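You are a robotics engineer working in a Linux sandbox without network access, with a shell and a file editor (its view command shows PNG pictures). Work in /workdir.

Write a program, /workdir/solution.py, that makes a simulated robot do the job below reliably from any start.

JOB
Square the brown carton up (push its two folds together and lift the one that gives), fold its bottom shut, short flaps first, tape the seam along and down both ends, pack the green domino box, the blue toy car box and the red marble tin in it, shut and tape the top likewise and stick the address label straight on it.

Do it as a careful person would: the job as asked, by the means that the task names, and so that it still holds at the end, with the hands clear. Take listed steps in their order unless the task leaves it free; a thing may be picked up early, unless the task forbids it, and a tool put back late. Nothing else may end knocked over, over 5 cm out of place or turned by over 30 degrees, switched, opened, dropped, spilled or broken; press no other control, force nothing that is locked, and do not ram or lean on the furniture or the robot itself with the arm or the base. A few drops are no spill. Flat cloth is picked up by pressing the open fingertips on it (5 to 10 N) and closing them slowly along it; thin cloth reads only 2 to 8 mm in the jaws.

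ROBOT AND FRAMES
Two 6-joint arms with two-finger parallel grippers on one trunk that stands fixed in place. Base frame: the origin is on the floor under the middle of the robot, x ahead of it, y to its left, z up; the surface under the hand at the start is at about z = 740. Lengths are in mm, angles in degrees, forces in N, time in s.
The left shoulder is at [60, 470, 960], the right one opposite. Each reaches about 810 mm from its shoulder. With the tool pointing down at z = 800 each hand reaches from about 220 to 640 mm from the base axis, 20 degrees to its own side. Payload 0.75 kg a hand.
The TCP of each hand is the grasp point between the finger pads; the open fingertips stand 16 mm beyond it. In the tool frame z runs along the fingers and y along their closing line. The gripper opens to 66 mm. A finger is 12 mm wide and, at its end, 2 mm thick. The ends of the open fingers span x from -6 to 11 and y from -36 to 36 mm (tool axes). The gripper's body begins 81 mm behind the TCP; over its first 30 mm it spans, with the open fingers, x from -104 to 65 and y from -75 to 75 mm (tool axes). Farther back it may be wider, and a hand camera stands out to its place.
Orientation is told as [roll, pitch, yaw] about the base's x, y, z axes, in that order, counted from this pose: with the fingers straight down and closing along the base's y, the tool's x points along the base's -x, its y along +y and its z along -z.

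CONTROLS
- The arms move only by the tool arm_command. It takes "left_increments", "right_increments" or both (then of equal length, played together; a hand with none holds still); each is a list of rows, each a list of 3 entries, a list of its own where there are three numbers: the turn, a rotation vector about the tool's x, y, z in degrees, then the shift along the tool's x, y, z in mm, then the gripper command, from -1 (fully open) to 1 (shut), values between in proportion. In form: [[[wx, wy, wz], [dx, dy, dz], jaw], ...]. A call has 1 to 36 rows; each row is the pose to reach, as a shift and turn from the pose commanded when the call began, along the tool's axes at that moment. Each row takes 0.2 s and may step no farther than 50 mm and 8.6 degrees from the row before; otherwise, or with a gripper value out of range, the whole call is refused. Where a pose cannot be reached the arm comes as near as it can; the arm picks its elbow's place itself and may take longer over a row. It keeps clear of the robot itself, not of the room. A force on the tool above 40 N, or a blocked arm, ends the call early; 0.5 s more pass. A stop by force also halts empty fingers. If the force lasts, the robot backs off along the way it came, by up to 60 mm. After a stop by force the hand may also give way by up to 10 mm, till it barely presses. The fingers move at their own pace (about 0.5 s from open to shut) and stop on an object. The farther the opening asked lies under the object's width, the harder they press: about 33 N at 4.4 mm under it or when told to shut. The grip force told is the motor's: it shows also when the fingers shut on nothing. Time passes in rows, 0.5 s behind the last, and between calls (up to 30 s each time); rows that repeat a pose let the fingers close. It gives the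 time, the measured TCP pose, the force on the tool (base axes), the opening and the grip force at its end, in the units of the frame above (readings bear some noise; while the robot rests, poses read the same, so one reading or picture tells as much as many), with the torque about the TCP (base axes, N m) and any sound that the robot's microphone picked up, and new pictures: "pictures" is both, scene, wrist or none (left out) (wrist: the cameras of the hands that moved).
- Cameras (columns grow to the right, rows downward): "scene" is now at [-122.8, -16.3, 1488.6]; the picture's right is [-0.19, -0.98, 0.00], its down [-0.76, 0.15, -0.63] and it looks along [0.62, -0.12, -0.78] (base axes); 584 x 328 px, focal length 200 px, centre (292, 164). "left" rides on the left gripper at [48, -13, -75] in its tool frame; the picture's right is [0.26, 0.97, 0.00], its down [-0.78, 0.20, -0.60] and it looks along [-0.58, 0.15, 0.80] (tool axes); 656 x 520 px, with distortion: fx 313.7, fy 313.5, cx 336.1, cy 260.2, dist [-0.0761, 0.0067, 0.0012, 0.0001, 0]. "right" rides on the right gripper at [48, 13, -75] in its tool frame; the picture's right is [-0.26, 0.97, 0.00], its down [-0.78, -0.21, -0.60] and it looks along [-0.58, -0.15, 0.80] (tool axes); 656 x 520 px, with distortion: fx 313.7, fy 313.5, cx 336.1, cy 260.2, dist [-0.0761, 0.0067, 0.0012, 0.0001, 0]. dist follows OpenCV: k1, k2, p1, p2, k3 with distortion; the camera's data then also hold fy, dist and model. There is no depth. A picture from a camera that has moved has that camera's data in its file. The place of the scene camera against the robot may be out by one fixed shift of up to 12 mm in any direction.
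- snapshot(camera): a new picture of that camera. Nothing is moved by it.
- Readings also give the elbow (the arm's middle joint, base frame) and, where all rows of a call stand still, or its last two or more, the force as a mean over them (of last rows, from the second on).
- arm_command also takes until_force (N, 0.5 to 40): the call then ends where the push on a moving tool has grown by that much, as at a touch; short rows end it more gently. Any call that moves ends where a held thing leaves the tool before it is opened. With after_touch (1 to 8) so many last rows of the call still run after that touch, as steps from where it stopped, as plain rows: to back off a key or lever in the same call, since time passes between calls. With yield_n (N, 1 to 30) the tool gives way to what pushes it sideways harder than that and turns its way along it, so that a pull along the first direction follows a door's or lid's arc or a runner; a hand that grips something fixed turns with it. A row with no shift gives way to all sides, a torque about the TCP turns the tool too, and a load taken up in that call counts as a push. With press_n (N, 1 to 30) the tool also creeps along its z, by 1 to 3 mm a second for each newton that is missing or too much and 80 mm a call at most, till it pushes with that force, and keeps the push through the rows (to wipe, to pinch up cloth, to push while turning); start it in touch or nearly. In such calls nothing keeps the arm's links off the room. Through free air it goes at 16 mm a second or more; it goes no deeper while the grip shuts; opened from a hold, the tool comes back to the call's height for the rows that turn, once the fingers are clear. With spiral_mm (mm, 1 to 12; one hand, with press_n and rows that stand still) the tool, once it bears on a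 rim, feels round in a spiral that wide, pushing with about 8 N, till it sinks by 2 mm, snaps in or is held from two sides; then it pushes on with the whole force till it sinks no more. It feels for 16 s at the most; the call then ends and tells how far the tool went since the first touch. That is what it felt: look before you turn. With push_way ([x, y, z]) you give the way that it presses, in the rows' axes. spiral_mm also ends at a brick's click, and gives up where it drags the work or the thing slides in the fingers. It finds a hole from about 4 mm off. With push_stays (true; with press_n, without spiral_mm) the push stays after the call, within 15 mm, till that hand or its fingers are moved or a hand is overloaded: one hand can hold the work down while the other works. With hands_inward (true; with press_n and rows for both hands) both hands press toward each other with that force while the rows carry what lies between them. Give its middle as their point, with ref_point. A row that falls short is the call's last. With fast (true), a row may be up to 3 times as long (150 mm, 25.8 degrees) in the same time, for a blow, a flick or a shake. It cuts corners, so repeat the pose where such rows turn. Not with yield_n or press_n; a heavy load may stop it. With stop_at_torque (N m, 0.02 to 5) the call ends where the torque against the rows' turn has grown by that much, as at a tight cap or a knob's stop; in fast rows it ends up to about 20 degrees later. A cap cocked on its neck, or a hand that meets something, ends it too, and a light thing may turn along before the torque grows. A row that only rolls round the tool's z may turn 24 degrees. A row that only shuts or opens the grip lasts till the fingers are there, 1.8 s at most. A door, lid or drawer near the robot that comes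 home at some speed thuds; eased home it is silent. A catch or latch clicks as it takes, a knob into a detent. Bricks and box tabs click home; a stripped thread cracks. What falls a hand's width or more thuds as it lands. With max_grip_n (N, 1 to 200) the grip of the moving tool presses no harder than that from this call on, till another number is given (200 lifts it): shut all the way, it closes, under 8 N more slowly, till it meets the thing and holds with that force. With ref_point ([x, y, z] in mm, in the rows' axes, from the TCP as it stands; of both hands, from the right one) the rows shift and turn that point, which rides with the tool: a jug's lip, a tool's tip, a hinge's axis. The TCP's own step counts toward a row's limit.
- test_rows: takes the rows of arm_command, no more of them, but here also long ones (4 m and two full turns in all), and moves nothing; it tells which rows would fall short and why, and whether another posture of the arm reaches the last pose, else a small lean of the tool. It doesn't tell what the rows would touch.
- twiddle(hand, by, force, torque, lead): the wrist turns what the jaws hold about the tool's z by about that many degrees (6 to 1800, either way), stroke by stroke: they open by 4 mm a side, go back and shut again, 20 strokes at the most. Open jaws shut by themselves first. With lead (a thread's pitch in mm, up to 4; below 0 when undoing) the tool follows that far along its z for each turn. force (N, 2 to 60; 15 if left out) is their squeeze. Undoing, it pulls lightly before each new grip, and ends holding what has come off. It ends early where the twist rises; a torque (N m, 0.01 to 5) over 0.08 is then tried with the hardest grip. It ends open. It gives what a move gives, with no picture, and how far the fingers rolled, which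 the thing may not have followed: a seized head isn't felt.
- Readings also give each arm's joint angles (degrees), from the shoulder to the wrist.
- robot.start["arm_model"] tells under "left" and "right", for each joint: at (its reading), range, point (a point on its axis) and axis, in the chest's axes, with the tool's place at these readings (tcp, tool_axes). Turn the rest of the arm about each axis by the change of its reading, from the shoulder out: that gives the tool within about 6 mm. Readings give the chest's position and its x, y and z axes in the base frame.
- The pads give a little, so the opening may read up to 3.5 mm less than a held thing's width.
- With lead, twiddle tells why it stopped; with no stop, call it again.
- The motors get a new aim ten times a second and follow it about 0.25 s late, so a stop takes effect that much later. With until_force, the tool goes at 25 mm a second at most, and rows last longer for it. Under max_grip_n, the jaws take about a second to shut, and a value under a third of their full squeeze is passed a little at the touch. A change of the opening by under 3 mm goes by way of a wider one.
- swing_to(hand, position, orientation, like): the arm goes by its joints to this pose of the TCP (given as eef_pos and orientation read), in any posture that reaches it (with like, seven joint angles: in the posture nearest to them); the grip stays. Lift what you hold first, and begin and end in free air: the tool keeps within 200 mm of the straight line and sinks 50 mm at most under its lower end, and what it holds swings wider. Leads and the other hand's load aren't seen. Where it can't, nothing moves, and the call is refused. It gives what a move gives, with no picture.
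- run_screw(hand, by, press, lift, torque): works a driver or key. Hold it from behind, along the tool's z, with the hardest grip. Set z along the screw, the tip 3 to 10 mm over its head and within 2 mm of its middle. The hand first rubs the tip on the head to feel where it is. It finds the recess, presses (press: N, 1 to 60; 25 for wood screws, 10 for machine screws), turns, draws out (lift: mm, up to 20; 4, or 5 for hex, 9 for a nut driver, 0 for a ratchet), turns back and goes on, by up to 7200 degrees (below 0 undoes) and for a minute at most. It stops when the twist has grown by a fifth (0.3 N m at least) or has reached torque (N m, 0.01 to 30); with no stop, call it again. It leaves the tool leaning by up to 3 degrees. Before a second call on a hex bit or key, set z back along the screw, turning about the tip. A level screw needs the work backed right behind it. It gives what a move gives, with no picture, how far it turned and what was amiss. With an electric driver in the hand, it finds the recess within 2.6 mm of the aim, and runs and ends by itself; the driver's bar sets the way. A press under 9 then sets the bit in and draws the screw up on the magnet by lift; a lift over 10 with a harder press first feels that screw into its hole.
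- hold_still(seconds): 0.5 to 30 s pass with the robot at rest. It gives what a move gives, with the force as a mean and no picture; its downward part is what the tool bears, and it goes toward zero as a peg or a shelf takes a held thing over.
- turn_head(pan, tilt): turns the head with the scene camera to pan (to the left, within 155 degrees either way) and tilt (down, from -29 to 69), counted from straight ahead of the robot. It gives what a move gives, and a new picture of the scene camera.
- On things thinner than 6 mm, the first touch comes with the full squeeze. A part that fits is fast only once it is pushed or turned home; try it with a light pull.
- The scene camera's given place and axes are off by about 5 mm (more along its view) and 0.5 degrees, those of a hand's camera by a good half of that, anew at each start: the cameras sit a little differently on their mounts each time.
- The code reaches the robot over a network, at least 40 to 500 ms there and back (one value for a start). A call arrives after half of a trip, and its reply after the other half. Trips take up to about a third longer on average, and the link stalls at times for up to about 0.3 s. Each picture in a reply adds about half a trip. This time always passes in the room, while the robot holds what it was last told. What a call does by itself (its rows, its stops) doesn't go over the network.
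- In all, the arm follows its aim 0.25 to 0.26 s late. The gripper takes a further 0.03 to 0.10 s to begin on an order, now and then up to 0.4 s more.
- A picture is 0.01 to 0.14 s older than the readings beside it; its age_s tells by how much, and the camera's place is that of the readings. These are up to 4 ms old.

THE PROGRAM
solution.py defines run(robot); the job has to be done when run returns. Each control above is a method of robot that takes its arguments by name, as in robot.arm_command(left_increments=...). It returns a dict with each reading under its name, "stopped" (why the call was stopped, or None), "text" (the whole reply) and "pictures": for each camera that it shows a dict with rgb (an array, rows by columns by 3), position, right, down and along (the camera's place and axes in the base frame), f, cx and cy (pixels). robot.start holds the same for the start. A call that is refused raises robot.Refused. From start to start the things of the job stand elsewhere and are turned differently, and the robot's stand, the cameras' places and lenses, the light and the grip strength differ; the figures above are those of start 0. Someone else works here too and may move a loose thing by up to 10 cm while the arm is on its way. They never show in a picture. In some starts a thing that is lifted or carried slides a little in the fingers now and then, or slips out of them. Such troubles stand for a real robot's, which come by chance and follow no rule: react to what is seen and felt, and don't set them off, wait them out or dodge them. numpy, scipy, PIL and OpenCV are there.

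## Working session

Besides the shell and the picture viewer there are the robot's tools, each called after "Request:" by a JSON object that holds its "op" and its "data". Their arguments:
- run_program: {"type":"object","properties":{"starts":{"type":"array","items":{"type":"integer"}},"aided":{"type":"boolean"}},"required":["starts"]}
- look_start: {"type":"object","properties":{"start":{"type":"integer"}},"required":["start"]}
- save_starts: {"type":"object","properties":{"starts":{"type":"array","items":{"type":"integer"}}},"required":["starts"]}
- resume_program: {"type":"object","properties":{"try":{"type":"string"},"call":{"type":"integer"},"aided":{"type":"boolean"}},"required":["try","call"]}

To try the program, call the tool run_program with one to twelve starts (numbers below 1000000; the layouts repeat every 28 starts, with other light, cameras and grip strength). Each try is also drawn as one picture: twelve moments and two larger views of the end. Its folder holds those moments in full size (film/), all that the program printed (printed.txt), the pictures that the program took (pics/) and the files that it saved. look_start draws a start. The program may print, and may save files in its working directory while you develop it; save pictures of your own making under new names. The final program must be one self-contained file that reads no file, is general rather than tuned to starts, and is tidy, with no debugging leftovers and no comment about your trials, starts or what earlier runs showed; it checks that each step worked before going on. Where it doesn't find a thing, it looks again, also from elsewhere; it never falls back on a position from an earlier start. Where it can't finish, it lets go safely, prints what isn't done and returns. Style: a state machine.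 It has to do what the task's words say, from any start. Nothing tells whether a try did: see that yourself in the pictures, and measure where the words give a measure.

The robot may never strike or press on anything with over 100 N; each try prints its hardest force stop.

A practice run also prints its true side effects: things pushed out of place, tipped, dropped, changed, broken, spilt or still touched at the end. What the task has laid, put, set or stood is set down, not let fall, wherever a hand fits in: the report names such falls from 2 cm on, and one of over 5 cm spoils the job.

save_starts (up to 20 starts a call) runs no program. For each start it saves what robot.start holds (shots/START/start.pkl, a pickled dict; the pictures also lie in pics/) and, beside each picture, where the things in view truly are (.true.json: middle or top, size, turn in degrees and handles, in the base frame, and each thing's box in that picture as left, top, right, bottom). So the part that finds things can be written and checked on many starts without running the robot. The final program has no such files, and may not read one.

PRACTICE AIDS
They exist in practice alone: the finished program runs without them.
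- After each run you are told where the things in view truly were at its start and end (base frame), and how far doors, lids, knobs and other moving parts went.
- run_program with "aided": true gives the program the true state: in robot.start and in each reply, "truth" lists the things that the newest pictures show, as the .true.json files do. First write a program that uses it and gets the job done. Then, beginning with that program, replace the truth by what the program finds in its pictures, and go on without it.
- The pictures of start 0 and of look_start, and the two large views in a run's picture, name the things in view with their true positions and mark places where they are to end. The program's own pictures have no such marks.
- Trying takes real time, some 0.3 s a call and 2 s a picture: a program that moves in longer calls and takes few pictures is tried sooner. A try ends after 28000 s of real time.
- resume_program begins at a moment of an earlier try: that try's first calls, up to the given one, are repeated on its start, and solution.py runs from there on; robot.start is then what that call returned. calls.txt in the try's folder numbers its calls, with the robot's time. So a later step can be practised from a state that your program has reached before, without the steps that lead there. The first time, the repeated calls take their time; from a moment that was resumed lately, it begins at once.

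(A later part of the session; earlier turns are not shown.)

```bash
cd /workdir && sed -n 275,420p src/h_job.py; cat src/y_run.py
```

```text
        def hands(frame, tilt, away=0):
            return {arm: hand(frame, (end * (END + away + 6 * sind(tilt)), 0, 0), slant(90 - tilt, -end, 0), (0, 0, -1))
                    for arm, end in zip(self.arms, (-1, 1))}

        lying = self.carton.pose.shifted(0, -18, 88)
        standing = self.folding_place @ Pose((0, 0, 152), Rx(-90))
        tilt = self.roomiest((30, 38, 22, 14), lambda t: [hands(lying, t, 28), hands(lying, t)], self.carton, table=True)
        turning = [((lying + 110 * UP).blend(standing + 46 * UP, t), 0) for t in np.linspace(0.2, 1, 5)]
        self.carry(hands, [(lying, tilt), (lying + 80 * UP, 0)] + turning + [(standing + 15 * UP, 0), (standing, 0)])
        self.carton.shape, self.doubts = partial(standing_carton, BOTTOM_UP), [5, 15, 15, 15, 15]
        self.expect(self.folding_place, 0, 0, 0, 0, 0)
        return "inspect"

    def on_walls(self, half, twists, frame, tilt, away=0):
        """Both hands on the walls that lie across a frame's y axis, each tilted up and twisted about that axis."""
        return {arm: hand(frame @ Pose((0, 0, 0), Ry(twist)), (0, side * (half + away + 6 * sind(abs(tilt))), 0),
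                          slant(90 - tilt, 0, -side), UP) for arm, side, twist in zip(self.arms, (1, -1), twists)}

    def turn_over(self):
        """Roll the carton over between the hands, onto its taped bottom."""
        start, end = self.carton.pose + 116 * UP, self.work_place @ Pose((0, 0, 73), Ry(180))
        rolling = [(Pose(self.work_place.p + 222 * UP, Rz(-22) @ Ry(-angle)), 0) for angle in range(0, 181, 15)]
        way = [(start, 40), (start + 30 * UP, 34)] + rolling + [(end + 15 * UP, -42), (end - 3 * UP, -42)]
        twists = self.roomiest(product((-18, -30, -6), (15, 28, 2)), lambda twists: [self.on_walls(FLANK, twists, *stop) for stop in way],
                               self.carton, enough=12, table=True)
        self.carry(partial(self.on_walls, FLANK, twists), way)
        self.crease, self.carton.shape, self.doubts = UPRIGHT, partial(standing_carton, UPRIGHT), [2, 5, 5, 5, 5]
        self.carton.print_colours = ["green", "blue", "red"]
        self.expect(self.work_place, -self.carton.angles[0], 0, 0, 0, 0)
        self.ends_down = self.taped = False
        return "inspect"

    def shift(self):
        """Bring a carton that has been displaced back to its place, by the two walls that the hands reach best."""
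        def way(half, tilt):
            start, end = (pose @ Pose((0, 0, self.crease - 45), Rz(90 * (half == END))) for pose in (self.carton.pose, self.place))
            return [(frame, tilt) for frame in (start, start + 10 * UP, end + 10 * UP, end)]

        def stages(option):
            tilt, half, twists = option
            return [self.on_walls(half, twists, *stop, away) for stop, away in zip(way(half, tilt), (28, 0, 0, 28))]

        options = product((42, 52, 30, 62), (FLANK, END), product((0, 25, -25, 45, -45), repeat=2))
        tilt, half, twists = self.roomiest(options, stages, self.carton, table=True)
        self.carry(partial(self.on_walls, half, twists), way(half, tilt))
        self.carton.pose = self.place
        return "inspect"

    # ------------------------------------------------------------ folding the flaps

    def over_end(self, frame, along, rise):
        """An open hand over an end of the carton, its fingers one behind the other along it."""
        return hand(frame, (along, 20, self.crease - 4 + rise), slant(15, 0, 1), (0, -1, 0))

    def behind_short_flap(self, end, angle, away=0):
        """The inner finger behind a short flap, so that the outer one stays outside the wall."""
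        out = np.interp(angle, (0, 24, 90), (18, 4, 2)) + away
        along = END + 31.5 - 50 * sind(angle) + out * cosd(angle)
        return self.over_end(self.carton.pose, end * along, 50 * cosd(angle) + 2 * sind(angle))

    def pinch_ends(self, ends, goal=None):
        """Pinch short flaps against their walls: from there they spring back to level. Shift the carton by them; it lags in turning."""
        def hands(frame, along, rise):
            return {arm: self.over_end(frame, end * along, rise) for arm, end in ends.items()}

        start = self.carton.pose
        self.move(hands(start, END - 6, -30), jaws={arm: [jaw_for(14)] for arm in ends}, step=4, hold=2)
        if max(arm.gap for arm in ends) > 28:
            raise Trouble("a short flap does not go right in")
        if goal:
            self.move([hands(start.blend(goal, t), END - 6, -30) for t in np.linspace(0, 1, 13)[1:]])
            self.carton.pose = goal
        self.move(hands(self.carton.pose, END - 12, -30), jaws={arm: [jaw_for(40)] for arm in ends}, hold=1)
        self.move([{arm: within_reach(arm.side, pose) for arm, pose in hands(self.carton.pose, along, rise).items()}
                   for along, rise in ((END - 12, 30), (END + 35, 70))], step=10)
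        self.ends_down = True

    def behind_long_flap(self, arm, along, angle, away=0):
        side, (lean, half, x) = SIDE[arm.side], (28, 8, (0, -1, 0)) if arm is self.left else (35, 2, (-1, 0, 0))
        flap = self.carton.pose @ Pose((along, side * (FLANK - CARD / 2), self.crease), Rx(side * angle))
        tips = flap.at(0, side * (CARD / 2 + away + half * max(cosd(angle + lean), 0)), np.interp(angle, (45, 90), (56, 50)))
        return within_reach(arm.side, hand(self.carton.pose, self.carton.pose.local(tips), slant(lean, 0, -side), x))

    def fold_long(self, arms, along):
        """Fold long flaps down with shut fingers, and keep them pressed."""
        flaps = {arm: 4 if arm is self.left else 3 for arm in arms}
        starts = {arm: min(self.carton.angles[flap], 45) for arm, flap in flaps.items()}
        outside = [{arm: within_reach(arm.side, self.behind_long_flap(arm, along, start, 25 + start / 2) + rise * max(40 - start, 0))
                    for arm, start in starts.items()} for rise in (UP, 0 * UP)]
        arcs = [{arm: self.behind_long_flap(arm, along, start + t * (92 - start)) for arm, start in starts.items()}
                for t in np.linspace(0, 1, 11)]
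        self.approach(outside + arcs, SHUT)
        self.doubts[3:] = 25, 25
        self.move(outside[1:] + arcs, step=10)
        self.press({arm: -14 * UP for arm in arms})
        self.carton.angles[list(flaps.values())] = 90
        if max(self.carton.pose.local(arm.tips)[2] for arm in arms) > self.crease + 16:
            raise Trouble("a long flap does not go down")

    def release_long(self, along):
        arcs = [{arm: self.behind_long_flap(arm, along, angle, away) for arm in self.arms}
                for angle, away in ((85, 4), (60, 4), (35, 6), (30, 50))]
        self.move(arcs[0], push={arm: NO_PUSH for arm in self.arms})
        self.move(arcs[1:], step=12)
        self.carton.angles[3:] = 44

    def fold_bottom_ends(self):
        ends = {self.left: -1, self.right: 1}
        arcs = [{arm: self.behind_short_flap(end, angle) for arm, end in ends.items()} for angle in range(0, 127, 9)]
        self.approach([{arm: self.behind_short_flap(end, 0, 20) for arm, end in ends.items()}] + arcs, OPEN)
        self.carton.angles[1:3] = 40
        self.move(arcs, step=10)
        self.pinch_ends(ends, self.work_place @ Pose((0, 0, 0), Rz(7)))
        return "inspect"

    def fold_second(self, arm, along):
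        """Fold a long flap while the other hand keeps its own one pressed, and so steadies the carton."""
        self.confirm(self.carton, [self.picture()], on_table(15, 6, *0 * self.carton.angles))
        self.fold_long([arm], along)

    def fold_sides(self):
        """Fold both long flaps at once, so that the light carton is not pushed away, unless one is half down already."""
        half_down = [arm for arm, angle in zip((self.right, self.left), self.carton.angles[3:]) if angle > 28]
        self.fold_long(half_down or self.arms, -30)
        if half_down:
            self.fold_second(self.other(half_down[0]), -30)
        self.release_long(-30)
        return "inspect"

    def fold_top(self):
        """The left hand holds the near flap down and steadies the carton, till a long flap lies over the short ones."""
        left, right = self.arms

        def near(angle, away=0):
            flap = Pose((CARD / 2 - END, 65, self.crease - 4), Ry(angle))
            tips = flap.at(-CARD / 2 - away - 9 * abs(cosd(angle + 52)), 0, np.interp(angle, (30, 90), (52, 44)))
            return hand(self.carton.pose, tips, slant(52, 1, 0), (-1, 0, 0))

        arcs = [{left: near(min(angle, 104)), right: self.behind_short_flap(1, angle)} for angle in range(0, 127, 9)]
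        self.approach([{left: near(0, 22), right: self.behind_short_flap(1, 0, 20)}] + arcs, OPEN)
        self.carton.angles[1:3], self.doubts[1:3] = 40, (15, 15)
        self.move(arcs[:11], step=10)
        self.move(arcs[11:], step=10, push={left: -5 * UP})
        self.pinch_ends({right: 1})
        self.grip({left: jaw_for(48)}, push={left: self.carton.pose.R @ V(0, -5, -5)})
        self.carton.angles[1:3] = 95

    # ------------------------------------------------------------ running the states

    def recover(self):
        self.back_off()
        if self.crease == UPRIGHT and self.to_pack and not self.to_pack[0].thing.pose:
            return "check_packed"
        return self.after_trouble

    def not_done(self):
        """The parts of the job that are still open."""
        bottom_up = self.crease == BOTTOM_UP
        parts = [("squaring the carton", self.carton.shape is lying_carton), ("shutting and taping its bottom", bottom_up and not self.taped),
                 *(("packing the " + packing.thing.name, True) for packing in self.to_pack),
                 ("shutting and taping its top", bottom_up or not self.taped), ("sticking the label on", True)]
        return ", ".join(name for name, is_open in parts if is_open)

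    def work(self, state):
        visits = Counter()
        while state != "done":
            step = state, self.crease, len(self.to_pack)
            self.attempt, visits[step] = visits[step], visits[step] + 1
            if self.attempt >= {"inspect": 30, "recover": 10}.get(state, 5):
                with suppress(Trouble, self.robot.Refused):
                    self.back_off()
                print("Not done:", self.not_done())
                return
            try:
                state = getattr(self, state)()
            except (Trouble, self.robot.Refused) as trouble:
                print("%s: %s" % (state, trouble))
                state, self.trouble = "recover", trouble


def run(robot):
    Job(robot).work("calibrate")
```

```bash
cd /workdir && cat src/c_rig.py
```

```text
# ---------------------------------------------------------------- moving the arms

OPEN, SHUT = -1.0, 1.0
Row = namedtuple("Row", "aim q play jaw push")


def jaw_for(gap):
    return float(np.clip(1 - gap / 33.0, OPEN, SHUT))


class Arm:
    """One arm. All poses and joint angles are true ones, that is readings plus offsets."""

    SOFTNESS = V(0.33, 0.21, 0.2, 0.72, 0.3, 2.0)    # degrees that each joint gives per N m
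    MASSES = V(0.92, 0.87, 0.3)                      # kg, as if at elbow, wrist and TCP
    STRENGTH = 11.2                                  # N m that the shoulder lifts against its friction

    def __init__(self, side):
        self.side = side
        self.offsets = np.zeros(6)      # true joint angles less the motors' readings
        self.mount = None               # the hand camera in the tool frame
        self.table_colour = None        # as that camera sees it
        self.q_read = None
        self.aim = None                 # pose last commanded, as the motors count
        self.unsure = True              # whether that pose is in doubt, as at first and after a stop
        self.q_goal = None              # joint angles last asked for
        self.play = np.zeros(6)         # the way each joint last moved, -1 to 1
        self.trim = np.zeros(6)         # lag that the friction model leaves over
        self.push = np.zeros(3)         # force that the tool is to exert
        self.jaw = OPEN
        self.force = np.zeros(3)
        self.gap = 66.0
        self.held = None                # the thing in the fingers
        self.hold = None                # its pose in the tool frame

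    def read(self, reply):
        self.q_read = np.delete(V(*reply[self.side + "_joint angles"]), 2)
        self.as_read = Pose(reply[self.side + "_eef_pos"], from_rpy(reply[self.side + "_orientation"]))
        self.force = V(*reply[self.side + "_ft_force"])
        self.gap = reply[self.side + "_finger_gap"]

    @property
    def q(self):
        return self.q_read + self.offsets

    @property
    def pose(self):
        return forward(self.side, self.q)

    @property
    def goal(self):
        return forward(self.side, self.q_goal)

    @property
    def tips(self):
        return self.pose.at(0, 0, 16)

    @property
    def blocked(self):
        """Whether the hand feels more force than friction and the wanted push account for."""
        return norm(self.force + self.push) > 17

    @property
    def load(self):
        """Points on what the hand holds, in the tool frame."""
        return self.hold.at(self.held.bulk) if self.held else np.zeros((0, 3))

    def command_for(self, q, play, push=(0, 0, 0)):
        """The pose to command so that weight, friction and the push leave the joints at q."""
        arms = levers(self.side, q)
        load = -9.81 * arms[:, :, 2] @ self.MASSES
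        sag = V(0, 0.31, -0.16, 0, 0.05, 0) + V(0, 0.165, 0.13, 0.86, 0.26, 0) * load
        friction = V(0.18, 0.52, 0.43, 0.15, 0.26, 0.2) + V(0, 0.098, 0, 0.25, 0.07, 0) * np.abs(load)
        return forward(self.side, q - self.offsets - sag + friction * play - self.trim + self.give(q, push), Pose(SHOULDER[self.side]))

    def reserve(self, q):
        """What the shoulder has to spare for lifting the arm and its load, in N m."""
        reach = norm((forward(self.side, q).at(self.hold.p) - SHOULDER[self.side])[:2]) / 1000 if self.held else 0
        return self.STRENGTH + 9.81 * levers(self.side, q)[1, :, 2] @ self.MASSES - self.push[2] * reach

    def give(self, q, push):
        """How far the joints give way under a push."""
        return self.SOFTNESS * (levers(self.side, q)[:, 2] @ push) if np.any(push) else np.zeros(6)

    def solve(self, pose, near=None):
        q = nearest_posture(self.side, pose, self.q_goal if near is None else near)
        if q is None or slack(q) < -2:
            raise OutOfReach(self.side, pose)
        return q


class Rig:
    """Both arms, and the calls that move them."""

    ROW, ROWS = (49.0, 8.4), 36

    def __init__(self, robot):
        self.robot = robot
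        self.left, self.right = self.arms = Arm("left"), Arm("right")
        self.things = []                # what stands on the table
        self.fences = []                # further parts to keep out of
        self.head = ORIGIN              # correction to the told pose of the scene camera
        self.table_colour = None        # as that camera sees it
        self.sounds = []                # all that the microphone has picked up
        self.take(robot.start)
        for arm in self.arms:
            arm.aim, arm.q_goal = arm.as_read, arm.q
            arm.mount = arm.as_read.inv() @ mount_of(robot.start["pictures"][arm.side])

    def take(self, reply):
        for line in re.findall(r"^heard: (.*)", reply.get("text", ""), re.MULTILINE):
            self.sounds += line.split(", ")
        for arm in self.arms:
            if arm.side + "_eef_pos" in reply:
                arm.read(reply)
                if arm.held:
                    arm.held.pose = arm.pose @ arm.hold
        return reply

    def call(self, name, **arguments):
        return self.take(getattr(self.robot, name)(**arguments))

    def swing(self, arm, q, push=(0, 0, 0)):
        """Go by the joints through free air. This also makes the commanded pose known exactly."""
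        arm.play = np.clip(np.trunc((q - arm.q) / 0.3), -1, 1)
        arm.trim = np.zeros(6)
        aim = arm.command_for(q, arm.play, push)
        reply = self.call("swing_to", hand=arm.side, position=aim.p.tolist(), orientation=to_rpy(aim.R).tolist(),
                          like=np.insert(q - arm.offsets, 2, 0).tolist())
        arm.aim, arm.q_goal, arm.unsure = aim, np.array(q), bool(reply["stopped"])

    def run(self, joints, jaws=None, push=None, rest=False, **options):
        """Play lists of joint angles, one list for each moving arm, in step. Trouble if that is stopped.

        jaws gives lists of gripper commands likewise, push the forces to build up on the way.
        With rest the command ends in the middle of the friction, where the joints do not creep.
        """
        count = max(len(qs) for qs in joints.values())
        plan = {}
        for arm, qs in joints.items():
            grips, force = (jaws or {}).get(arm, [arm.jaw]), (push or {}).get(arm, arm.push)
            plan[arm] = [(qs[min(i, len(qs) - 1)], grips[min(i, len(grips) - 1)],
                          arm.push + (force - arm.push) * min(i + 1, count) / count, i < count + 2)
                         for i in range(count + 3 * rest)]
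        done, slips = 0, 0
        while done < count + 3 * rest:
            rows, reached = self.rows_for({arm: steps[done:] for arm, steps in plan.items()})
            stop = self.send(rows, options)
            if not stop:
                done += reached[-1]
                continue
            # Fingers that only brush past card count as holding it, so this stop can be idle.
            slips += 1
            if "left the tool" not in stop or slips > 12 or any(arm.held and arm.gap < arm.held.width / 2 for arm in joints):
                raise Trouble(stop.splitlines()[0])
            for arm in joints:
                self.swing(arm, arm.q, plan[arm][min(done + reached[-1], count) - 1][2])
            row = re.search(r"row (\d+)", stop)
            done += ([0] + reached)[min(int(row.group(1)) - 1, len(reached))] if row else 0

    def rows_for(self, plan):
        """Rows for one call, and for each row how many steps of the plan are done after it."""
        last = {arm: Row(arm.aim, arm.q_goal, arm.play, arm.jaw, arm.push) for arm in plan}
        rows, reached = {arm: [] for arm in plan}, []
        for i, steps in enumerate(zip(*plan.values())):
            new, parts = {}, 1
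            for arm, (q, jaw, force, moving) in zip(plan, steps):
                urge = q - last[arm].q if norm(q - last[arm].q) > 0.01 else arm.give(q, force - last[arm].push)
                play = np.clip(last[arm].play + urge / 0.15, -1, 1) * moving
                arm.trim = arm.trim * np.exp(-np.abs(q - last[arm].q) / 4)
                new[arm] = Row(arm.command_for(q, play, force), q, play, jaw, force)
                parts = max(parts, *np.ceil(np.divide(last[arm].aim.gap(new[arm].aim), self.ROW)).astype(int))
            if len(reached) + parts > self.ROWS and reached:
                break
            for arm in plan:
                rows[arm] += [new[arm]._replace(aim=last[arm].aim.blend(new[arm].aim, t))
                              for t in np.arange(1, parts + 1) / parts]
            reached += [i] * (parts - 1) + [i + 1]
            last = new
        return rows, reached

    def send(self, rows, options):
        """One call of arm_command. Gives the reason if it was stopped."""
        arguments = dict(options, pictures="none")
        for arm, arm_rows in rows.items():
            steps = [(arm.aim.inv() @ row.aim, row.jaw) for row in arm_rows]
            arguments[arm.side + "_increments"] = [[turn_of(s.R).tolist(), s.p.tolist(), float(jaw)] for s, jaw in steps]
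        reply = self.call("arm_command", **arguments)
        for arm in self.arms:
            arm.unsure |= bool(reply["stopped"])
        for arm, arm_rows in rows.items():
            if reply["stopped"]:
                row = min(arm_rows, key=lambda r: sum(r.aim.gap(arm.as_read)))
                arm.aim, arm.q_goal, arm.jaw, arm.push = arm.as_read, arm.q, row.jaw, np.zeros(3)
            else:
                arm.aim, arm.q_goal, arm.play, arm.jaw, arm.push = arm_rows[-1]
        return reply["stopped"]

    def move(self, paths, step=25.0, spin=6.0, hold=0, **options):
        """Move tools along straight lines. paths maps arms to their poses, or is a list of such maps."""
        if isinstance(paths, list):
            paths = {arm: [stage[arm] for stage in paths] for arm in paths[0]}
        paths = {arm: p if isinstance(p, list) else [p] for arm, p in paths.items()}
        now = {arm: arm.goal for arm in paths}
        joints = {arm: [] for arm in paths}
        for i in range(max(len(p) for p in paths.values())):
            ahead = {arm: p[min(i, len(p) - 1)] for arm, p in paths.items()}
            parts = max(1, *(int(np.ceil(max(np.divide(now[arm].gap(ahead[arm]), (step, spin))) - 1e-6)) for arm in paths))
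            for arm in paths:
                for t in np.arange(1, parts + 1) / parts:
                    joints[arm].append(arm.solve(now[arm].blend(ahead[arm], t), joints[arm][-1] if joints[arm] else None))
            now = ahead
        self.run({arm: qs + qs[-1:] * hold for arm, qs in joints.items()}, **options)

    def glide(self, arm, stops, step=42.0, spin=7.5, past=None, **options):
        """Move by the joints, evenly, through a list of joint angles, and more slowly close past solids."""
        joints, q = [], arm.q_goal
        for stop in stops:
            probe = [forward(arm.side, q + t * (stop - q)) for t in np.linspace(0, 1, 9)]
            parts = max(max(np.divide(a.gap(b), (step, spin))) for a, b in zip(probe, probe[1:])) * 8
            parts = int(np.ceil(max(parts, np.abs(stop - q).max() / 10, 1)))
            for ahead in np.linspace(q, stop, parts + 1)[1:]:
                rows = int(np.ceil(55 / max(clearance(arm, ahead, past), 20))) if past else 1
                joints += list(np.linspace(q, ahead, rows + 1)[1:])
                q = ahead
        self.run({arm: joints}, **options)

    def other(self, arm):
        return self.left if arm is self.right else self.right

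    def standing(self, *but):
        """The things with a known place that are in no hand."""
        return [t for t in self.things if t.pose and t not in but + (self.left.held, self.right.held)]

    def surroundings(self, *but, table=True):
        return [TABLE_TOP] * table + [STAND] + self.fences + [part for thing in self.standing(*but) for part in thing.room_taken()]

    def obstacles(self, arm):
        return Solids(self.surroundings() + room_taken(self.other(arm)))

    def posture_for(self, arm, poses):
        """Joint angles for the first pose, such that the others can follow without a wrist flip."""
        best = None
        for first in postures(arm.side, poses[0]):
            qs = [first]
            for a, b in zip(poses, poses[1:]):
                for t in (0.25, 0.5, 0.75, 1):
                    qs.append(None if qs[-1] is None else nearest_posture(arm.side, a.blend(b, t), qs[-1]))
            if qs[-1] is not None and min(map(slack, qs)) >= 0:
                cost = joint_length(first, arm.q_goal) + 8 * max(12 - min(map(slack, qs)), 0) + 40 * (first[4] < 0)
                if best is None or cost < best[0]:
                    best = cost, first
        if best is None:
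            raise OutOfReach(arm.side, poses[0])
        return best[1]

    def travel(self, arm, *poses, jaw=None):
        """Go round all obstacles to the first pose, or to joint angles. The other poses are the ones to follow."""
        target = self.posture_for(arm, poses) if isinstance(poses[0], Pose) else poses[0]
        jaw = arm.jaw if jaw is None else jaw
        arm.gap = max(arm.gap, 33 * (1 - jaw))
        solids = self.obstacles(arm)
        self.glide(arm, find_route(arm, target, solids), past=solids, jaws={arm: [jaw]}, rest=not arm.unsure)
        if arm.unsure:
            self.swing(arm, target, arm.push)

    def settle(self, *arms, within=2.5, tries=2):
        """Correct what is left between the goal and the reading. For free air only."""
        for _ in range(tries):
            off = [a for a in arms if max(np.divide(a.pose.gap(a.goal), (1, 0.4))) > within and not a.blocked]
            if not off:
                return
            for arm in off:
                error = arm.q - arm.q_goal
                error[np.abs(error) < V(0.06, 0.06, 0.08, 0.15, 0.15, 0.25)] = 0
                reverse = error * arm.play > 0
                error[reverse & (np.abs(error) < 0.25)] = 0
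                arm.play = np.where(error != 0, -np.sign(error), arm.play)
                arm.trim = np.clip(np.where(reverse & (error != 0), -0.1 * np.sign(error), arm.trim + error), -2, 2)
            self.run({arm: [arm.q_goal] for arm in off}, rest=True)

    def grip(self, jaws, rows=3, **options):
        self.run({arm: [arm.q_goal] * rows for arm in jaws}, {arm: [jaw] for arm, jaw in jaws.items()}, **options)

    def press(self, forces, rows=3):
        self.run({arm: [arm.q_goal] * rows for arm in forces}, push=forces)

    def bear_down(self, arm, force):
        """Press down, and go lower till that is felt."""
        self.press({arm: -force * UP})
        for _ in range(3):
            if arm.force[2] < 0.75 * force:
                self.move({arm: arm.goal - 3 * UP})

    def picture(self, arm=None):
        """A new picture of an arm's camera, or of the scene camera, with its true place."""
        name = arm.side if arm else "scene"
        data = self.call("snapshot", camera=name)["pictures"][name]
        hands = []
        for each in self.arms:
            fingers, limbs, body = arm_parts(each.side, each.q, each.gap)
            hands += fingers + limbs + [body] * (each is not arm)
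        return Camera(data, arm.pose @ arm.mount if arm else self.head @ mount_of(data), hands, (arm or self).table_colour)
```

```bash
cd /workdir && cat src/g_bench.py; cat tools/mk; cat tools/sum
```

```text
# ---------------------------------------------------------------- looking, picking up and putting down

PARK = V(0, 0, 90, 0, 85, 0)
NO_PUSH = np.zeros(3)
TABLE_LEFT = 415        # the table reaches at least this far to the left


def slant(lean, x, y):
    """The direction that leans from straight down toward (x, y)."""
    return V(x * sind(lean), y * sind(lean), -cosd(lean))


def hand(frame, tips, pointing, x):
    """The tool pose with the fingertips at a point of a frame, and the tool's z and x along its directions."""
    return frame @ Pose(tips, axes(pointing, x=V(*x))).shifted(0, 0, -16)


def place(x, y, yaw):
    return Pose((x, y, TABLE), Rz(yaw))


class Bench(Rig):
    """The robot with its skills for any loose thing."""

    def __init__(self, robot):
        super().__init__(robot)
        self.edge = NEAREST_EDGE        # how far ahead the table begins
        self.taken_at = None            # joint angles at which the thing in the hand was picked up

    @property
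    def free_arms(self):
        return [arm for arm in self.arms if not arm.push.any()]

    def park(self, *arms):
        for arm in arms or self.free_arms:
            self.travel(arm, PARK, jaw=None if arm.held else OPEN)

    def view(self, arm, target, offset):
        self.point_camera(arm, target, offset)
        return self.picture(arm)

    def point_camera(self, arm, target, offset):
        """Bring a hand camera to about that offset from the target, with the target clear of the fingers."""
        obstacles = self.obstacles(arm)
        home = unit(SHOULDER[arm.side] + V(150, 0, 250) - target - offset)
        for eye in target + offset + np.outer((0, 35, 70, 110, 160), home):
            options = []
            for spin in range(0, 360, 15):
                camera = Pose(eye, axes(target - eye, x=V(0, 1, 0.01)) @ Rz(spin) @ Rx(-18))
                options += [q for q in postures(arm.side, camera @ arm.mount.inv())[:1] if slack(q) > 6 and q[4] > 18]
            options.sort(key=lambda q: joint_length(q, V(*q[:3], 0, 70, 0)) + 0.5 * joint_length(q, arm.q_goal))
            for q in options:
                if clearance(arm, q, obstacles) > 30:
                    return self.travel(arm, q, jaw=None if arm.held else OPEN)
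        raise Trouble("the %s camera cannot get a view" % arm.side)

    def in_the_way(self, thing):
        """Parts of other things that could be taken for this one."""
        return [part for other in self.things if other.pose and other is not thing
                and set(other.colours) & set(thing.colours + ["orange"] * ("brown" in thing.colours)) for part in other.parts()]

    def confirm(self, thing, cameras, spread, **options):
        """Fit the thing to pictures. If they do not bear that out, it is left as it was."""
        return self.confirm_best(thing, cameras, [(thing.angles, spread)], **options)

    def confirm_best(self, thing, cameras, guesses, seen=0.3, coarsest=16):
        """The same from several guesses, each of them angles and a spread."""
        before, results = thing.pose, [(0.6, thing.pose, thing.angles)]
        for angles, spread in guesses:
            thing.pose, thing.angles = before, angles
            match = fit(thing, cameras, spread, self.in_the_way(thing), coarsest)
            results.append((match.quality * (match.seen >= seen), thing.pose, thing.angles))
        _, thing.pose, thing.angles = max(results, key=lambda result: result[0])
        return thing.pose is not before

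    def spot(self, thing, camera):
        """Search one picture for the thing. If it is not there, it is left as it was."""
        before = thing.pose
        match = search(thing, camera, self.in_the_way(thing))
        if match.quality < 0.6 or match.seen < 0.45:
            thing.pose = before
        return thing.pose is not before

    def find(self, thing, scene=None):
        """Search the whole table: from the head, and then from both hands at several places."""
        if scene is None:
            self.park()
        if self.spot(thing, scene or self.picture()):
            return
        for arm, x, y in ((self.left, 450, 230), (self.right, 450, -400), (self.left, 450, -30), (self.right, 600, -150),
                          (self.left, 300, 200), (self.right, 300, -300)):
            if arm in self.free_arms:
                if self.spot(thing, self.view(arm, V(x, y, TABLE), V(-60, 60 * SIDE[arm.side], 430))):
                    return
                self.park(arm)
        raise Trouble("the %s is not to be found" % thing.name)

    def locate(self, thing, arm):
        """Measure a small thing's pose from close by, and those of its neighbours."""
        if not thing.pose:
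            self.find(thing)
        for offset in (V(-60, 20, 240), V(-40, 90, 260), V(-130, -30, 280)):
            camera = self.view(arm, thing.middle, offset * V(1, SIDE[arm.side], 1))
            if self.confirm(thing, [camera], on_table(20, 15), seen=0.6):
                for other in self.standing(thing):
                    if not len(other.angles) and norm(other.middle - thing.middle) < 200:
                        self.confirm(other, [camera], on_table(12, 8), seen=0.7)
                return
            self.find(thing)
        raise Trouble("the %s is not clear to see" % thing.name)

    def has_moved(self, thing, camera, by):
        """Whether a new picture shows that the thing is not where it was measured."""
        before, spread, others = thing.pose, on_table(by, 0.6 * by, *0 * thing.angles), self.in_the_way(thing)
        unmoved, match = (fit(thing, [camera], spread, others, coarsest) for coarsest in (0, 16))
        shift = np.linalg.norm(thing.pose.at(thing.points) - before.at(thing.points), axis=1).max()
        if shift < by or match.quality < max(0.6, unmoved.quality + 0.05):
            thing.pose = before
        return match.seen > 0.15 and (thing.pose is not before or max(match.quality, unmoved.quality) < 0.45)

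    def room(self, stages, solids):
        """The least clearance over poses of the hands; far below zero if one is out of reach."""
        least = 1e3
        for arm in stages[0]:
            try:
                q = self.posture_for(arm, [stage[arm] for stage in stages])
            except OutOfReach:
                return -1e3
            for stage in stages:
                q = nearest_posture(arm.side, stage[arm], q)
                least = min(least, clearance(arm, q, solids), 1.5 * abs(q[4]), 5 * slack(q), 35 * arm.reserve(q))
        return least

    def roomiest(self, options, stages_of, thing, enough=15.0, table=False):
        """The first option whose poses at a thing have room enough, or else the first with about the most."""
        rooms, solids = [], Solids(self.surroundings(thing, table=table))
        for option in options:
            rooms.append((self.room(stages_of(option), solids), option))
            if rooms[-1][0] >= enough:
                return option
        best = max(room for room, _ in rooms)
        return next(option for room, option in rooms if room > best - 2)

    def pick_up(self, arm, thing, grasps, opening, weight, skews=()):
        """Take a thing by the best of some grasps, which are tool poses in its frame.

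        Where room is short the hand may come askew to a narrow handle, which the closing fingers then turn.
        A thing that allows of no skews is drawn out first.
        """
        def tool(grasp, skew):
            return thing.pose @ grasp.turned(skew * UP, grasp.p)

        options = [(grasp, skew) for skew in (0, *skews) for grasp in grasps]
        for attempt in range(6):
            self.locate(thing, arm)
            grasp, skew = self.roomiest(options, lambda option: [{arm: tool(*option)}], thing, enough=12)
            if not skews and self.room([{arm: tool(grasp, 0)}], Solids(self.surroundings(thing, table=False))) < 8 - 2 * attempt:
                self.draw_out(arm, thing, grasps)
                continue
            q = self.posture_for(arm, [tool(grasp, skew)])
            self.travel(arm, raised(arm.side, q, 70))
            self.glide(arm, [raised(arm.side, q, thing.points[:, 2].max() + 16 - grasp.at(0, 0, 16)[2])], step=15)
            self.settle(arm, within=1.5)
            if not self.has_moved(thing, self.picture(arm), 6):
                self.glide(arm, [q], step=6, jaws={arm: [jaw_for(opening)]})
                self.settle(arm, within=2)
                if arm.blocked:
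                    options.append(options.pop(options.index((grasp, skew))))
                else:
                    self.grip({arm: SHUT})
                    if abs(arm.gap - thing.width) < 5:
                        break
                    self.grip({arm: jaw_for(opening)})
            self.rise(arm, 70)
        else:
            raise Trouble("the %s could not be picked up" % thing.name)
        off = tool(grasp, skew).local(arm.pose.p) * V(1, 0, 1)
        arm.held, arm.hold, self.taken_at = thing, grasp.shifted(*off).inv(), arm.q
        self.rise(arm, 20, step=5, push={arm: weight * UP})
        solids = Solids(self.surroundings(table=False))
        ways = [[raised(arm.side, arm.q_goal, rise, aside) for rise in (4, 20, 35, 50)]
                for aside in sorted(product((0, -14, 14, -28, 28), repeat=2), key=norm)]
        self.glide(arm, max(ways, key=lambda way: min(12, *(clearance(arm, q, solids) for q in way))))

    def free_slides(self, thing):
        """Shifts over the table, the shortest first, that bring a thing too close neither to another nor to an edge."""
        points = thing.pose.at(lattice(*np.linspace(thing.points.min(0), thing.points.max(0), 6).T))
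        off_table = [lattice((0, self.edge), (-900, 900), (0, 900)), lattice((0, 900), (TABLE_LEFT, 900), (0, 900))]
        parts = [Solids([part]) for part in self.surroundings(thing, table=False) + off_table]
        margins = [min(part.distance(points).min() - 1, 10) for part in parts]
        for shift in sorted(lattice(range(-120, 121, 15), range(-180, 181, 15), (0,)), key=norm):
            swept = np.linspace(points, points + shift, 5).reshape(-1, 3)
            if all(part.distance(swept).min() > margin for part, margin in zip(parts, margins)):
                yield shift

    def draw_out(self, arm, thing, grasps):
        """Slide a thing, with the fingertips pressed on its top, to where the hand has room for one of these grasps."""
        options = ((shift, thing.pose @ grasp) for shift in self.free_slides(thing) for grasp in grasps)
        shift, _ = self.roomiest(options, lambda option: [{arm: option[1] + option[0]}], thing, enough=22)
        top = Pose(thing.pose.at(0, 0, thing.points[:, 2].max()))
        touches = [hand(top, (0, 0, 0), slant(lean, cosd(way), sind(way)), (cosd(yaw), sind(yaw), 0))
                   for lean in (10, 25) for way in range(0, 360, 90) for yaw in range(0, 360, 45)]
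        touch = self.roomiest(touches, lambda touch: [{arm: touch + by} for by in (60 * UP, 0, shift)], thing)
        self.travel(arm, touch + 60 * UP, touch, touch + shift, jaw=SHUT)
        self.move({arm: touch + 14 * UP}, step=12)
        self.settle(arm, within=1.5)
        self.move({arm: touch}, step=5)
        self.bear_down(arm, 8)
        self.move({arm: arm.goal + shift * (1 + 5 / max(norm(shift), 5))}, step=6, hold=2)
        self.move({arm: arm.goal + 60 * UP}, step=10, push={arm: NO_PUSH})
        thing.pose += shift

    def rise(self, arm, by, step=15, **options):
        self.glide(arm, [raised(arm.side, arm.q_goal, by)], step=step, **options)

    def check_hold(self, arm, *viewers):
        """See whether the thing has slid or turned in the fingers, and allow for that."""
        thing = arm.held
        if arm.gap < thing.width / 2:
            raise Trouble("the %s has slipped out of the hand" % thing.name)
        if self.confirm(thing, [self.picture(viewer) for viewer in viewers], V(0, 10, 0, 10, 0, 6)):
            arm.hold = arm.pose.inv() @ thing.pose

    def let_go(self, arm):
        thing, arm.held = arm.held, None
        thing.pose = place(*thing.pose.p[:2], thing.pose.yaw)
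        self.grip({arm: jaw_for(thing.width + 12)})

    def put_back(self, arm):
        """Set what the hand holds down where it was taken from."""
        self.travel(arm, raised(arm.side, self.taken_at, 70))
        self.rise(arm, -56)
        self.settle(arm)
        self.rise(arm, -15, step=3, push={arm: NO_PUSH})
        self.let_go(arm)
        self.rise(arm, 80)

    def back_off(self):
        """Stop pushing, put down what is held, and get the hands clear."""
        for arm in self.arms:
            if arm.held and arm.gap < arm.held.width / 2:
                arm.held.pose, arm.held = None, None
            if clearance(arm, arm.q, self.obstacles(arm)) < 25:
                if not arm.held and arm.gap < 30:
                    self.grip({arm: jaw_for(min(arm.gap + 20, 36))})
                away = arm.goal.shifted(0, 0, -25)
                self.move({arm: [within_reach(arm.side, away + z * UP) for z in (5, 60)]}, step=10, push={arm: NO_PUSH})
        for arm in self.arms:
            if arm.held:
                self.put_back(arm)
        self.park()
#!/usr/bin/env python3
# mk [stop=a,b] [x=extra.py] [run:call ...]: build a dev solution;  mk final: the plain one
import sys, glob, pickle, zlib, base64, time, py_compile
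src = ''.join(open(f).read() for f in sorted(glob.glob('/workdir/src/[a-y]_*.py')))
if sys.argv[1:] != ['final']:
    src += open('/workdir/dev/hx.py').read()
    for a in sys.argv[1:]:
        if a.startswith('stop='): src += '\nSTOP = %r\n' % a[5:].split(',')
        elif a.startswith('x='): src += open('/workdir/dev/' + a[2:]).read()
        else:
            r, c = a.split(':'); d = glob.glob('/workdir/runs/%s*' % r.replace('/', '_start'))[0] if '/' not in r else '/workdir/runs/' + r.replace('/', '_start')
            print(d.split('/')[-1], c)
            src += '\nRESUME.append(%r)\n' % base64.b64encode(zlib.compress(pickle.load(open(d + '/dev.pk', 'rb'))['hist'][int(c)]))
open('/workdir/solution.py', 'w').write(src); py_compile.compile('/workdir/solution.py', doraise=True); print('built', time.strftime('%T'))
#!/usr/bin/env python3
# sum RUN [starts]: one paragraph per start
import sys, glob, re
AB=dict(calibrate='',survey='',make_room='',loosen='lo',square='sq',stand_up='up',fold_bottom_ends='fb',fold_sides='fs',hold_shut='hs',fetch_gun='g',tape='T',check_tape='ct',turn_over='to',pack='P',check_packed='',fold_top='ft',shift='SHIFT',stick_label='L',check_label='cl',recover='REC')
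for d in sorted(glob.glob('/workdir/runs/%s_start*'%sys.argv[1]),key=lambda d:int(d.split('start')[-1])):
    s=d.split('start')[-1]
    if sys.argv[2:] and s not in sys.argv[2:]: continue
    out=[]
    for l in open(d+'/printed.txt'):
        l=l.rstrip(); m=re.match(r'#(\d+) t\d+ +(\S+) ?(.*)',l)
        if not m:
            if l.strip(): out.append('<<%s>>'%l.strip()[:110])
            continue
        n,k,r=m.groups()
        if k=='==':
            a=AB.get(r.split()[0],r.split()[0])
            if a: out.append(a+(n if a in('T','P','L','REC','SHIFT','sq','ft') else ''))
        elif k=='!':
            if 'thud' in r or 'snap' in r and 'tape:' not in r: out.append('[%s %s]'%(n,r[:60]))
            elif 'snap' in r: out.append('s'+r.split()[0][-2:])
        elif k=='->' and r.startswith('hold_shut'): out.append('BAD%d'%(len(r.split(' dom')[0].split())-1))
        elif k=='->' and r.startswith('done'): out.append('DONE '+r[r.find('lab'):] if 'lab' in r else 'DONE')
        elif k=='has_moved' and max(map(abs,map(int,re.findall(r'-?\d+',r.split(' d [')[1].split(']')[0]))))>25: out.append('(moved %s %s)'%(r.split()[0],n))
        elif k=='end': out.append('end'+n)
    print(s+':',*out)
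```

```bash
cd /workdir && cat tools/tr.py; tools/sum 086; cat dev/hx.py
```

```text
exec(open('/workdir/tools/b3.py').read())
import io, contextlib
def tr(r,ks,pat):
    R=Run(r); print(r)
    for a in ks:
        f=io.StringIO()
        with contextlib.redirect_stdout(f): trueroll(R,a)
        for l in f.getvalue().split('\n'):
            if re.search(pat,l): print(re.sub(r'\| read[^|]*','',l).replace(' roll goal',''))
if __name__=='__main__':
  tr('083/25',[182,411,481,551],r' 18(29|32|34|35|36|37) ')
  tr('083/10',[381],r' 18(0[7-9]|1\d|2[0-3]) ')
  def near(r):
    R=Run(r); ns=[n for n,p in R.pics.items() if 'check_tape' in p['where']]; out=[]
    for n in ns:
        if n-2 not in ns: out.append(cv2.putText(unfolded(R,n,n+2 if n+2 in ns else n),'%s %d'%(r,n),(330,20),0,.6,(0,0,0),2))
    return out
  sheet(near('083/25')+near('083/10')[1:],2,.8)
24: lo sq85 up fb fs hs g T188 s80 ct to P252 P286 P323 ft355 hs g T410 s80 ct L456 cl DONE lab [ -4 -27 105] 1/0 end493
29: lo sq81 up fb fs hs g T192 s80 ct to P258 P288 P317 ft345 hs g T403 ct L447 cl DONE lab [ -6 -28 105] 0/0 end481
32: lo sq72 <<square: stopped in row 3 (right hand): the force on the tool passed its limit at 40 N (the readings are from a>> REC94 sq106 up fb fs hs g T217 s80 ct to P284 P314 P345 ft373 hs g T433 s80 ct L481 cl DONE lab [ -2 -32 105] 1/0 end519
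33: lo sq83 up fb fs hs g T189 s80 ct to P254 P297 P328 ft356 hs g T413 s55 s79 s80 <<tape: stopped in row 12 (right hand): the held thing left the tool; the commanded pose is now the measured one>> REC447 ct L460 cl DONE lab [ -6 -27 105] 2/0 end494
34: lo sq85 up fb fs hs g T195 s80 ct to P261 P302 P336 ft364 hs g T425 s80 ct L472 cl DONE lab [ -5 -29 105] 0/0 end509
36: lo sq71 up fb fs hs g T187 s80 ct to P249 P279 P310 ft339 hs g T398 s80 ct L446 cl DONE lab [ -3 -26 105] 0/0 end482
44: lo sq83 up fb fs hs g T197 s81 ct to P262 P291 P321 ft351 hs g T406 s80 ct L454 cl DONE lab [ -3 -28 105] 1/0 end489
45: lo sq83 up fb fs hs g T183 s80 ct to P249 P297 P326 ft354 hs g T413 s55 s80 ct L461 cl DONE lab [ -3 -27 105] -1/0 end498
46: lo sq79 up fb fs hs g T189 s80 ct to P256 P292 P322 ft353 hs g T414 s80 ct L463 cl DONE lab [ -1 -30 105] 0/0 end498
49: lo sq81 up fb fs hs g T186 s71 s80 ct BAD16 hs g <<fetch_gun: stopped in row 1 (right hand): the held thing left the tool; the commanded pose is now the measured>> REC260 ct BAD16 hs g T303 s80 ct to P369 P401 P432 ft460 hs g T519 s55 s79 s80 ct L567 cl DONE lab [ -5 -29 105] -1/0 end601
51: lo sq83 up fb fs hs g T190 s80 ct to P255 P287 P315 ft344 hs g T403 s81 ct L449 cl DONE lab [ -3 -30 105] 0/0 end481
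54: lo sq81 up fb fs hs g T183 s80 ct to P247 P280 P313 ft341 hs g T395 s80 ct L443 cl DONE lab [ -3 -29 105] 0/0 end476

# ---- dev harness
import pickle, base64, zlib, sys, traceback, io, types, time as _time
np.set_printoptions(precision=1, suppress=True, linewidth=200)
KNOWN = ('clock', 'left_', 'right_', 'chest', 'head pan', 'left joints', 'right joints', 'truth', 'stops so far')
DEV = dict(calls=0, clock=0.0, state='', job=None); TRACE = []; HIST = {}; SEEN = {}; PICS = {}; FITS = []
STATES = [n for n in '''calibrate survey inspect make_room loosen square stand_up fold_bottom_ends fold_sides hold_shut fetch_gun tape check_tape
 turn_over pack check_packed fold_top shift stick_label check_label recover'''.split() if hasattr(Job, n)]
class _P(pickle.Pickler):
    def persistent_id(self, o):
        if isinstance(o, (type, types.FunctionType)) and globals().get(o.__name__) is o and o.__module__ == Job.__module__: return o.__name__
class _U(pickle.Unpickler):
    def persistent_load(self, n): return globals()[n]
def dumps(o): f = io.BytesIO(); _P(f).dump(o); return f.getvalue()
def loads(b): return _U(io.BytesIO(b)).load()
def caller():
    f = sys._getframe(2); out = []
    while f:
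        if f.f_code.co_name in STATES: return '%s:%d %s' % (f.f_code.co_name, f.f_lineno, '>'.join(out[::-1][:2]))
        out.append(f.f_code.co_name); f = f.f_back
    return ''
def log(*a): print('#%d t%.0f' % (DEV['calls'], DEV['clock']), *a)
_call = Rig.call
def call(self, name, **k):
    r = _call(self, name, **k); DEV['calls'] += 1; DEV['clock'] = r.get('clock', DEV['clock']); where = caller()
    SEEN.update({t['name']: t for t in r.get('truth', [])})
    extra = [l for l in r.get('text', '').split('\n') if l and l != 'taken' and not l.startswith(KNOWN)]
    if extra and not all(e.startswith('heard: rip') for e in extra): log('   !', where, ' | '.join(extra)[:170])
    TRACE.append(dict(n=DEV['calls'], t=DEV['clock'], name=name, where=where, truth=r.get('truth'), extra=extra,
                      arms={a.side: dict(q=a.q, goal=a.q_goal, play=a.play, trim=a.trim, push=a.push, force=a.force, gap=a.gap, jaw=a.jaw, held=a.held and a.held.name) for a in self.arms},
                      things={t.name: (t.pose.p, t.pose.R, t.angles.copy()) for t in self.things if t.pose}))
    return r
Rig.call = call
_send = Rig.send
def send(self, rows, options):
    stop = _send(self, rows, options)
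    for a in rows: TRACE[-1]['arms'][a.side].update(play=[r.play for r in rows[a] if r.play.any()][-1:], goal=rows[a][-1].q, push=rows[a][-1].push, jaw=rows[a][-1].jaw)
    return stop
Rig.send = send
_picture = Rig.picture
def picture(self, arm=None):
    c = _picture(self, arm); c.n = DEV['calls']
    PICS[c.n] = dict(name=arm.side if arm else 'scene', p=c.pose.p, R=c.pose.R, hands=c.hands, table=c.table_colour, where=caller()); return c
Rig.picture = picture
_fit = fit
def fit(thing, cameras, spread, others=(), coarsest=16):
    before = dumps(thing); P, A = thing.pose, thing.angles; m = _fit(thing, cameras, spread, others, coarsest); by = sys._getframe(1).f_code.co_name.replace('<genexpr>', 'has_moved').replace('confirm_best', 'confirm')
    if by != 'search' and coarsest:
        FITS.append(dict(n=DEV['calls'], by=by, thing=before, after=dumps(thing), pics=[getattr(c, 'n', 0) for c in cameras], spread=spread, others=others, coarsest=coarsest, match=tuple(m)))
        D = P.inv() @ thing.pose
        log('  ', by, thing.name, 'q%.2f s%.2f' % m, 'd', D.p.round().astype(int), turn_of(D.R).round().astype(int), *([thing.angles.round().astype(int)] if len(A) else []), *error(thing))
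    return m
def error(thing):
    name = {'tape gun': 'red tape gun', 'label': 'address label', 'domino box': 'green domino box', 'toy car box': 'blue toy car box', 'marble tin': 'red marble tin'}.get(thing.name)
    t = {t['name']: t for t in TRACE[-1]['truth'] or []}.get(name)
    return ['err', (thing.pose.local(t['centre']) - V(0, 0, {'tape gun': 29, 'label': 75}.get(thing.name, thing.points[:, 2].max() / 2))).round().astype(int)] if t else []
_share = Camera.share
def share(self, colour, points):
    r = _share(self, colour, points)
    if sys._getframe(1).f_code.co_name in ('check_packed',): SHARES.append('%s %.3f/%.1f' % (colour, *r))
    return r
Camera.share = share; SHARES = []
_warmth = Camera.warmth
def warmth(self, points):
    r = _warmth(self, points)
    if len(points) > 10: SHARES[-1] = '%.1f' % (SHARES[-1] - r)
    else: SHARES.append(r)
    return r
Camera.warmth = warmth
def goods_truth():
    c = SEEN.get('brown carton inside'); out = []
    if c and DEV['job'].crease == UPRIGHT:
        F = Pose((*c['top'][:2], 740), Rz(wrap(c['yaw'] + 35, 180) - 35))
        for n, t in SEEN.items():
            if ('box' in n or 'tin' in n or n == 'address label') and norm(F.local(t['centre'])[:2]) < 130:
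                out.append('%s %s %d/%d' % (n.split()[1][:3], F.local(t['centre']).round().astype(int), wrap(t['yaw'] - F.yaw, 90) * ('tin' not in n), t['tilt']))
    return ' '.join(out)
def carton_truth():
    T = {n.replace('brown carton', 'c').strip(): t for n, t in SEEN.items() if n.startswith('brown carton')}
    if 'c' not in T: return ''
    return '%s yaw %s tilt %s ' % (np.round(T['c']['centre']).astype(int), T['c'].get('yaw'), T['c'].get('tilt')) + ' '.join(
        '%s=%.0f' % (''.join(w[0] for w in n.split()[1:] if w != 'flap'), t['now']) for n, t in sorted(T.items()) if 'now' in t and abs(t['now']) >= .5)
class Stop(BaseException): pass
def wrap_state(name):
    inner = getattr(Job, name)
    def state(self):
        key = DEV['calls']
        HIST[key] = dumps(dict(job={k: v for k, v in self.__dict__.items() if k not in ('robot', 'trouble')}, base=BASE, state=name, calls=key, clock=DEV['clock'], seen=SEEN))
        c = self.carton
        if name != 'inspect': log('==', name, *([c.pose.p[:2].round().astype(int), round(c.pose.yaw), c.angles.round().astype(int)] if c.pose else []), '| truth', carton_truth())
        DEV.setdefault('visits', Counter())[name] += 1
        if name in STOP or '%s%d' % (name, DEV['visits'][name]) in STOP:
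            if DEV['state']: raise Stop()
        DEV['state'] = name
        if name == 'recover':
            DEV['recovers'] = DEV.get('recovers', 0) + 1
            if DEV['recovers'] > RECOVERS: raise Stop()
        SHARES.clear(); result = inner(self)
        if name.startswith('check'): log('  ->', result, *SHARES, goods_truth())
        return result
    setattr(Job, name, state)
RECOVERS = 3; STOP = (); RESUME = []
for _n in STATES: wrap_state(_n)
def run(robot):
    for side in SIDE: robot.start.setdefault('pictures', {}).setdefault(side, dict(position=[0, 0, 0], along=[0, 0, 1], right=[1, 0, 0]))
    job = DEV['job'] = Job(robot); state = 'calibrate'
    off = lambda S: max(np.abs(a.q_read - b.q_read).max() for a, b in zip(job.arms, S['job']['arms']))
    for S in sorted((loads(zlib.decompress(base64.b64decode(blob))) for blob in RESUME), key=off):
        if robot.start.get('clock', 0) > 5:
            print('resumed, off by', *[a.q_read - b.q_read for a, b in zip(job.arms, S['job']['arms'])])
            job.__dict__.update(S['job']); BASE.update(S['base']); SEEN.update(S['seen']); DEV.update(calls=S['calls'], clock=S['clock']); state = S['state'].replace('lift_fold', 'square')
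            globals().get('patch', lambda j: None)(job); break
    else:
        if robot.start.get('clock', 0) > 5: print('no state to resume'); return
    try: job.work(state)
    except Stop: pass
    except Exception: print(traceback.format_exc()[-1200:])
    log('end')
    pickle.dump(dict(hist=HIST, trace=TRACE, pics=PICS, fits=FITS, base={k: (v.p, v.R) for k, v in BASE.items()}), open('dev.pk', 'wb')); print(' ' * 2500)
```

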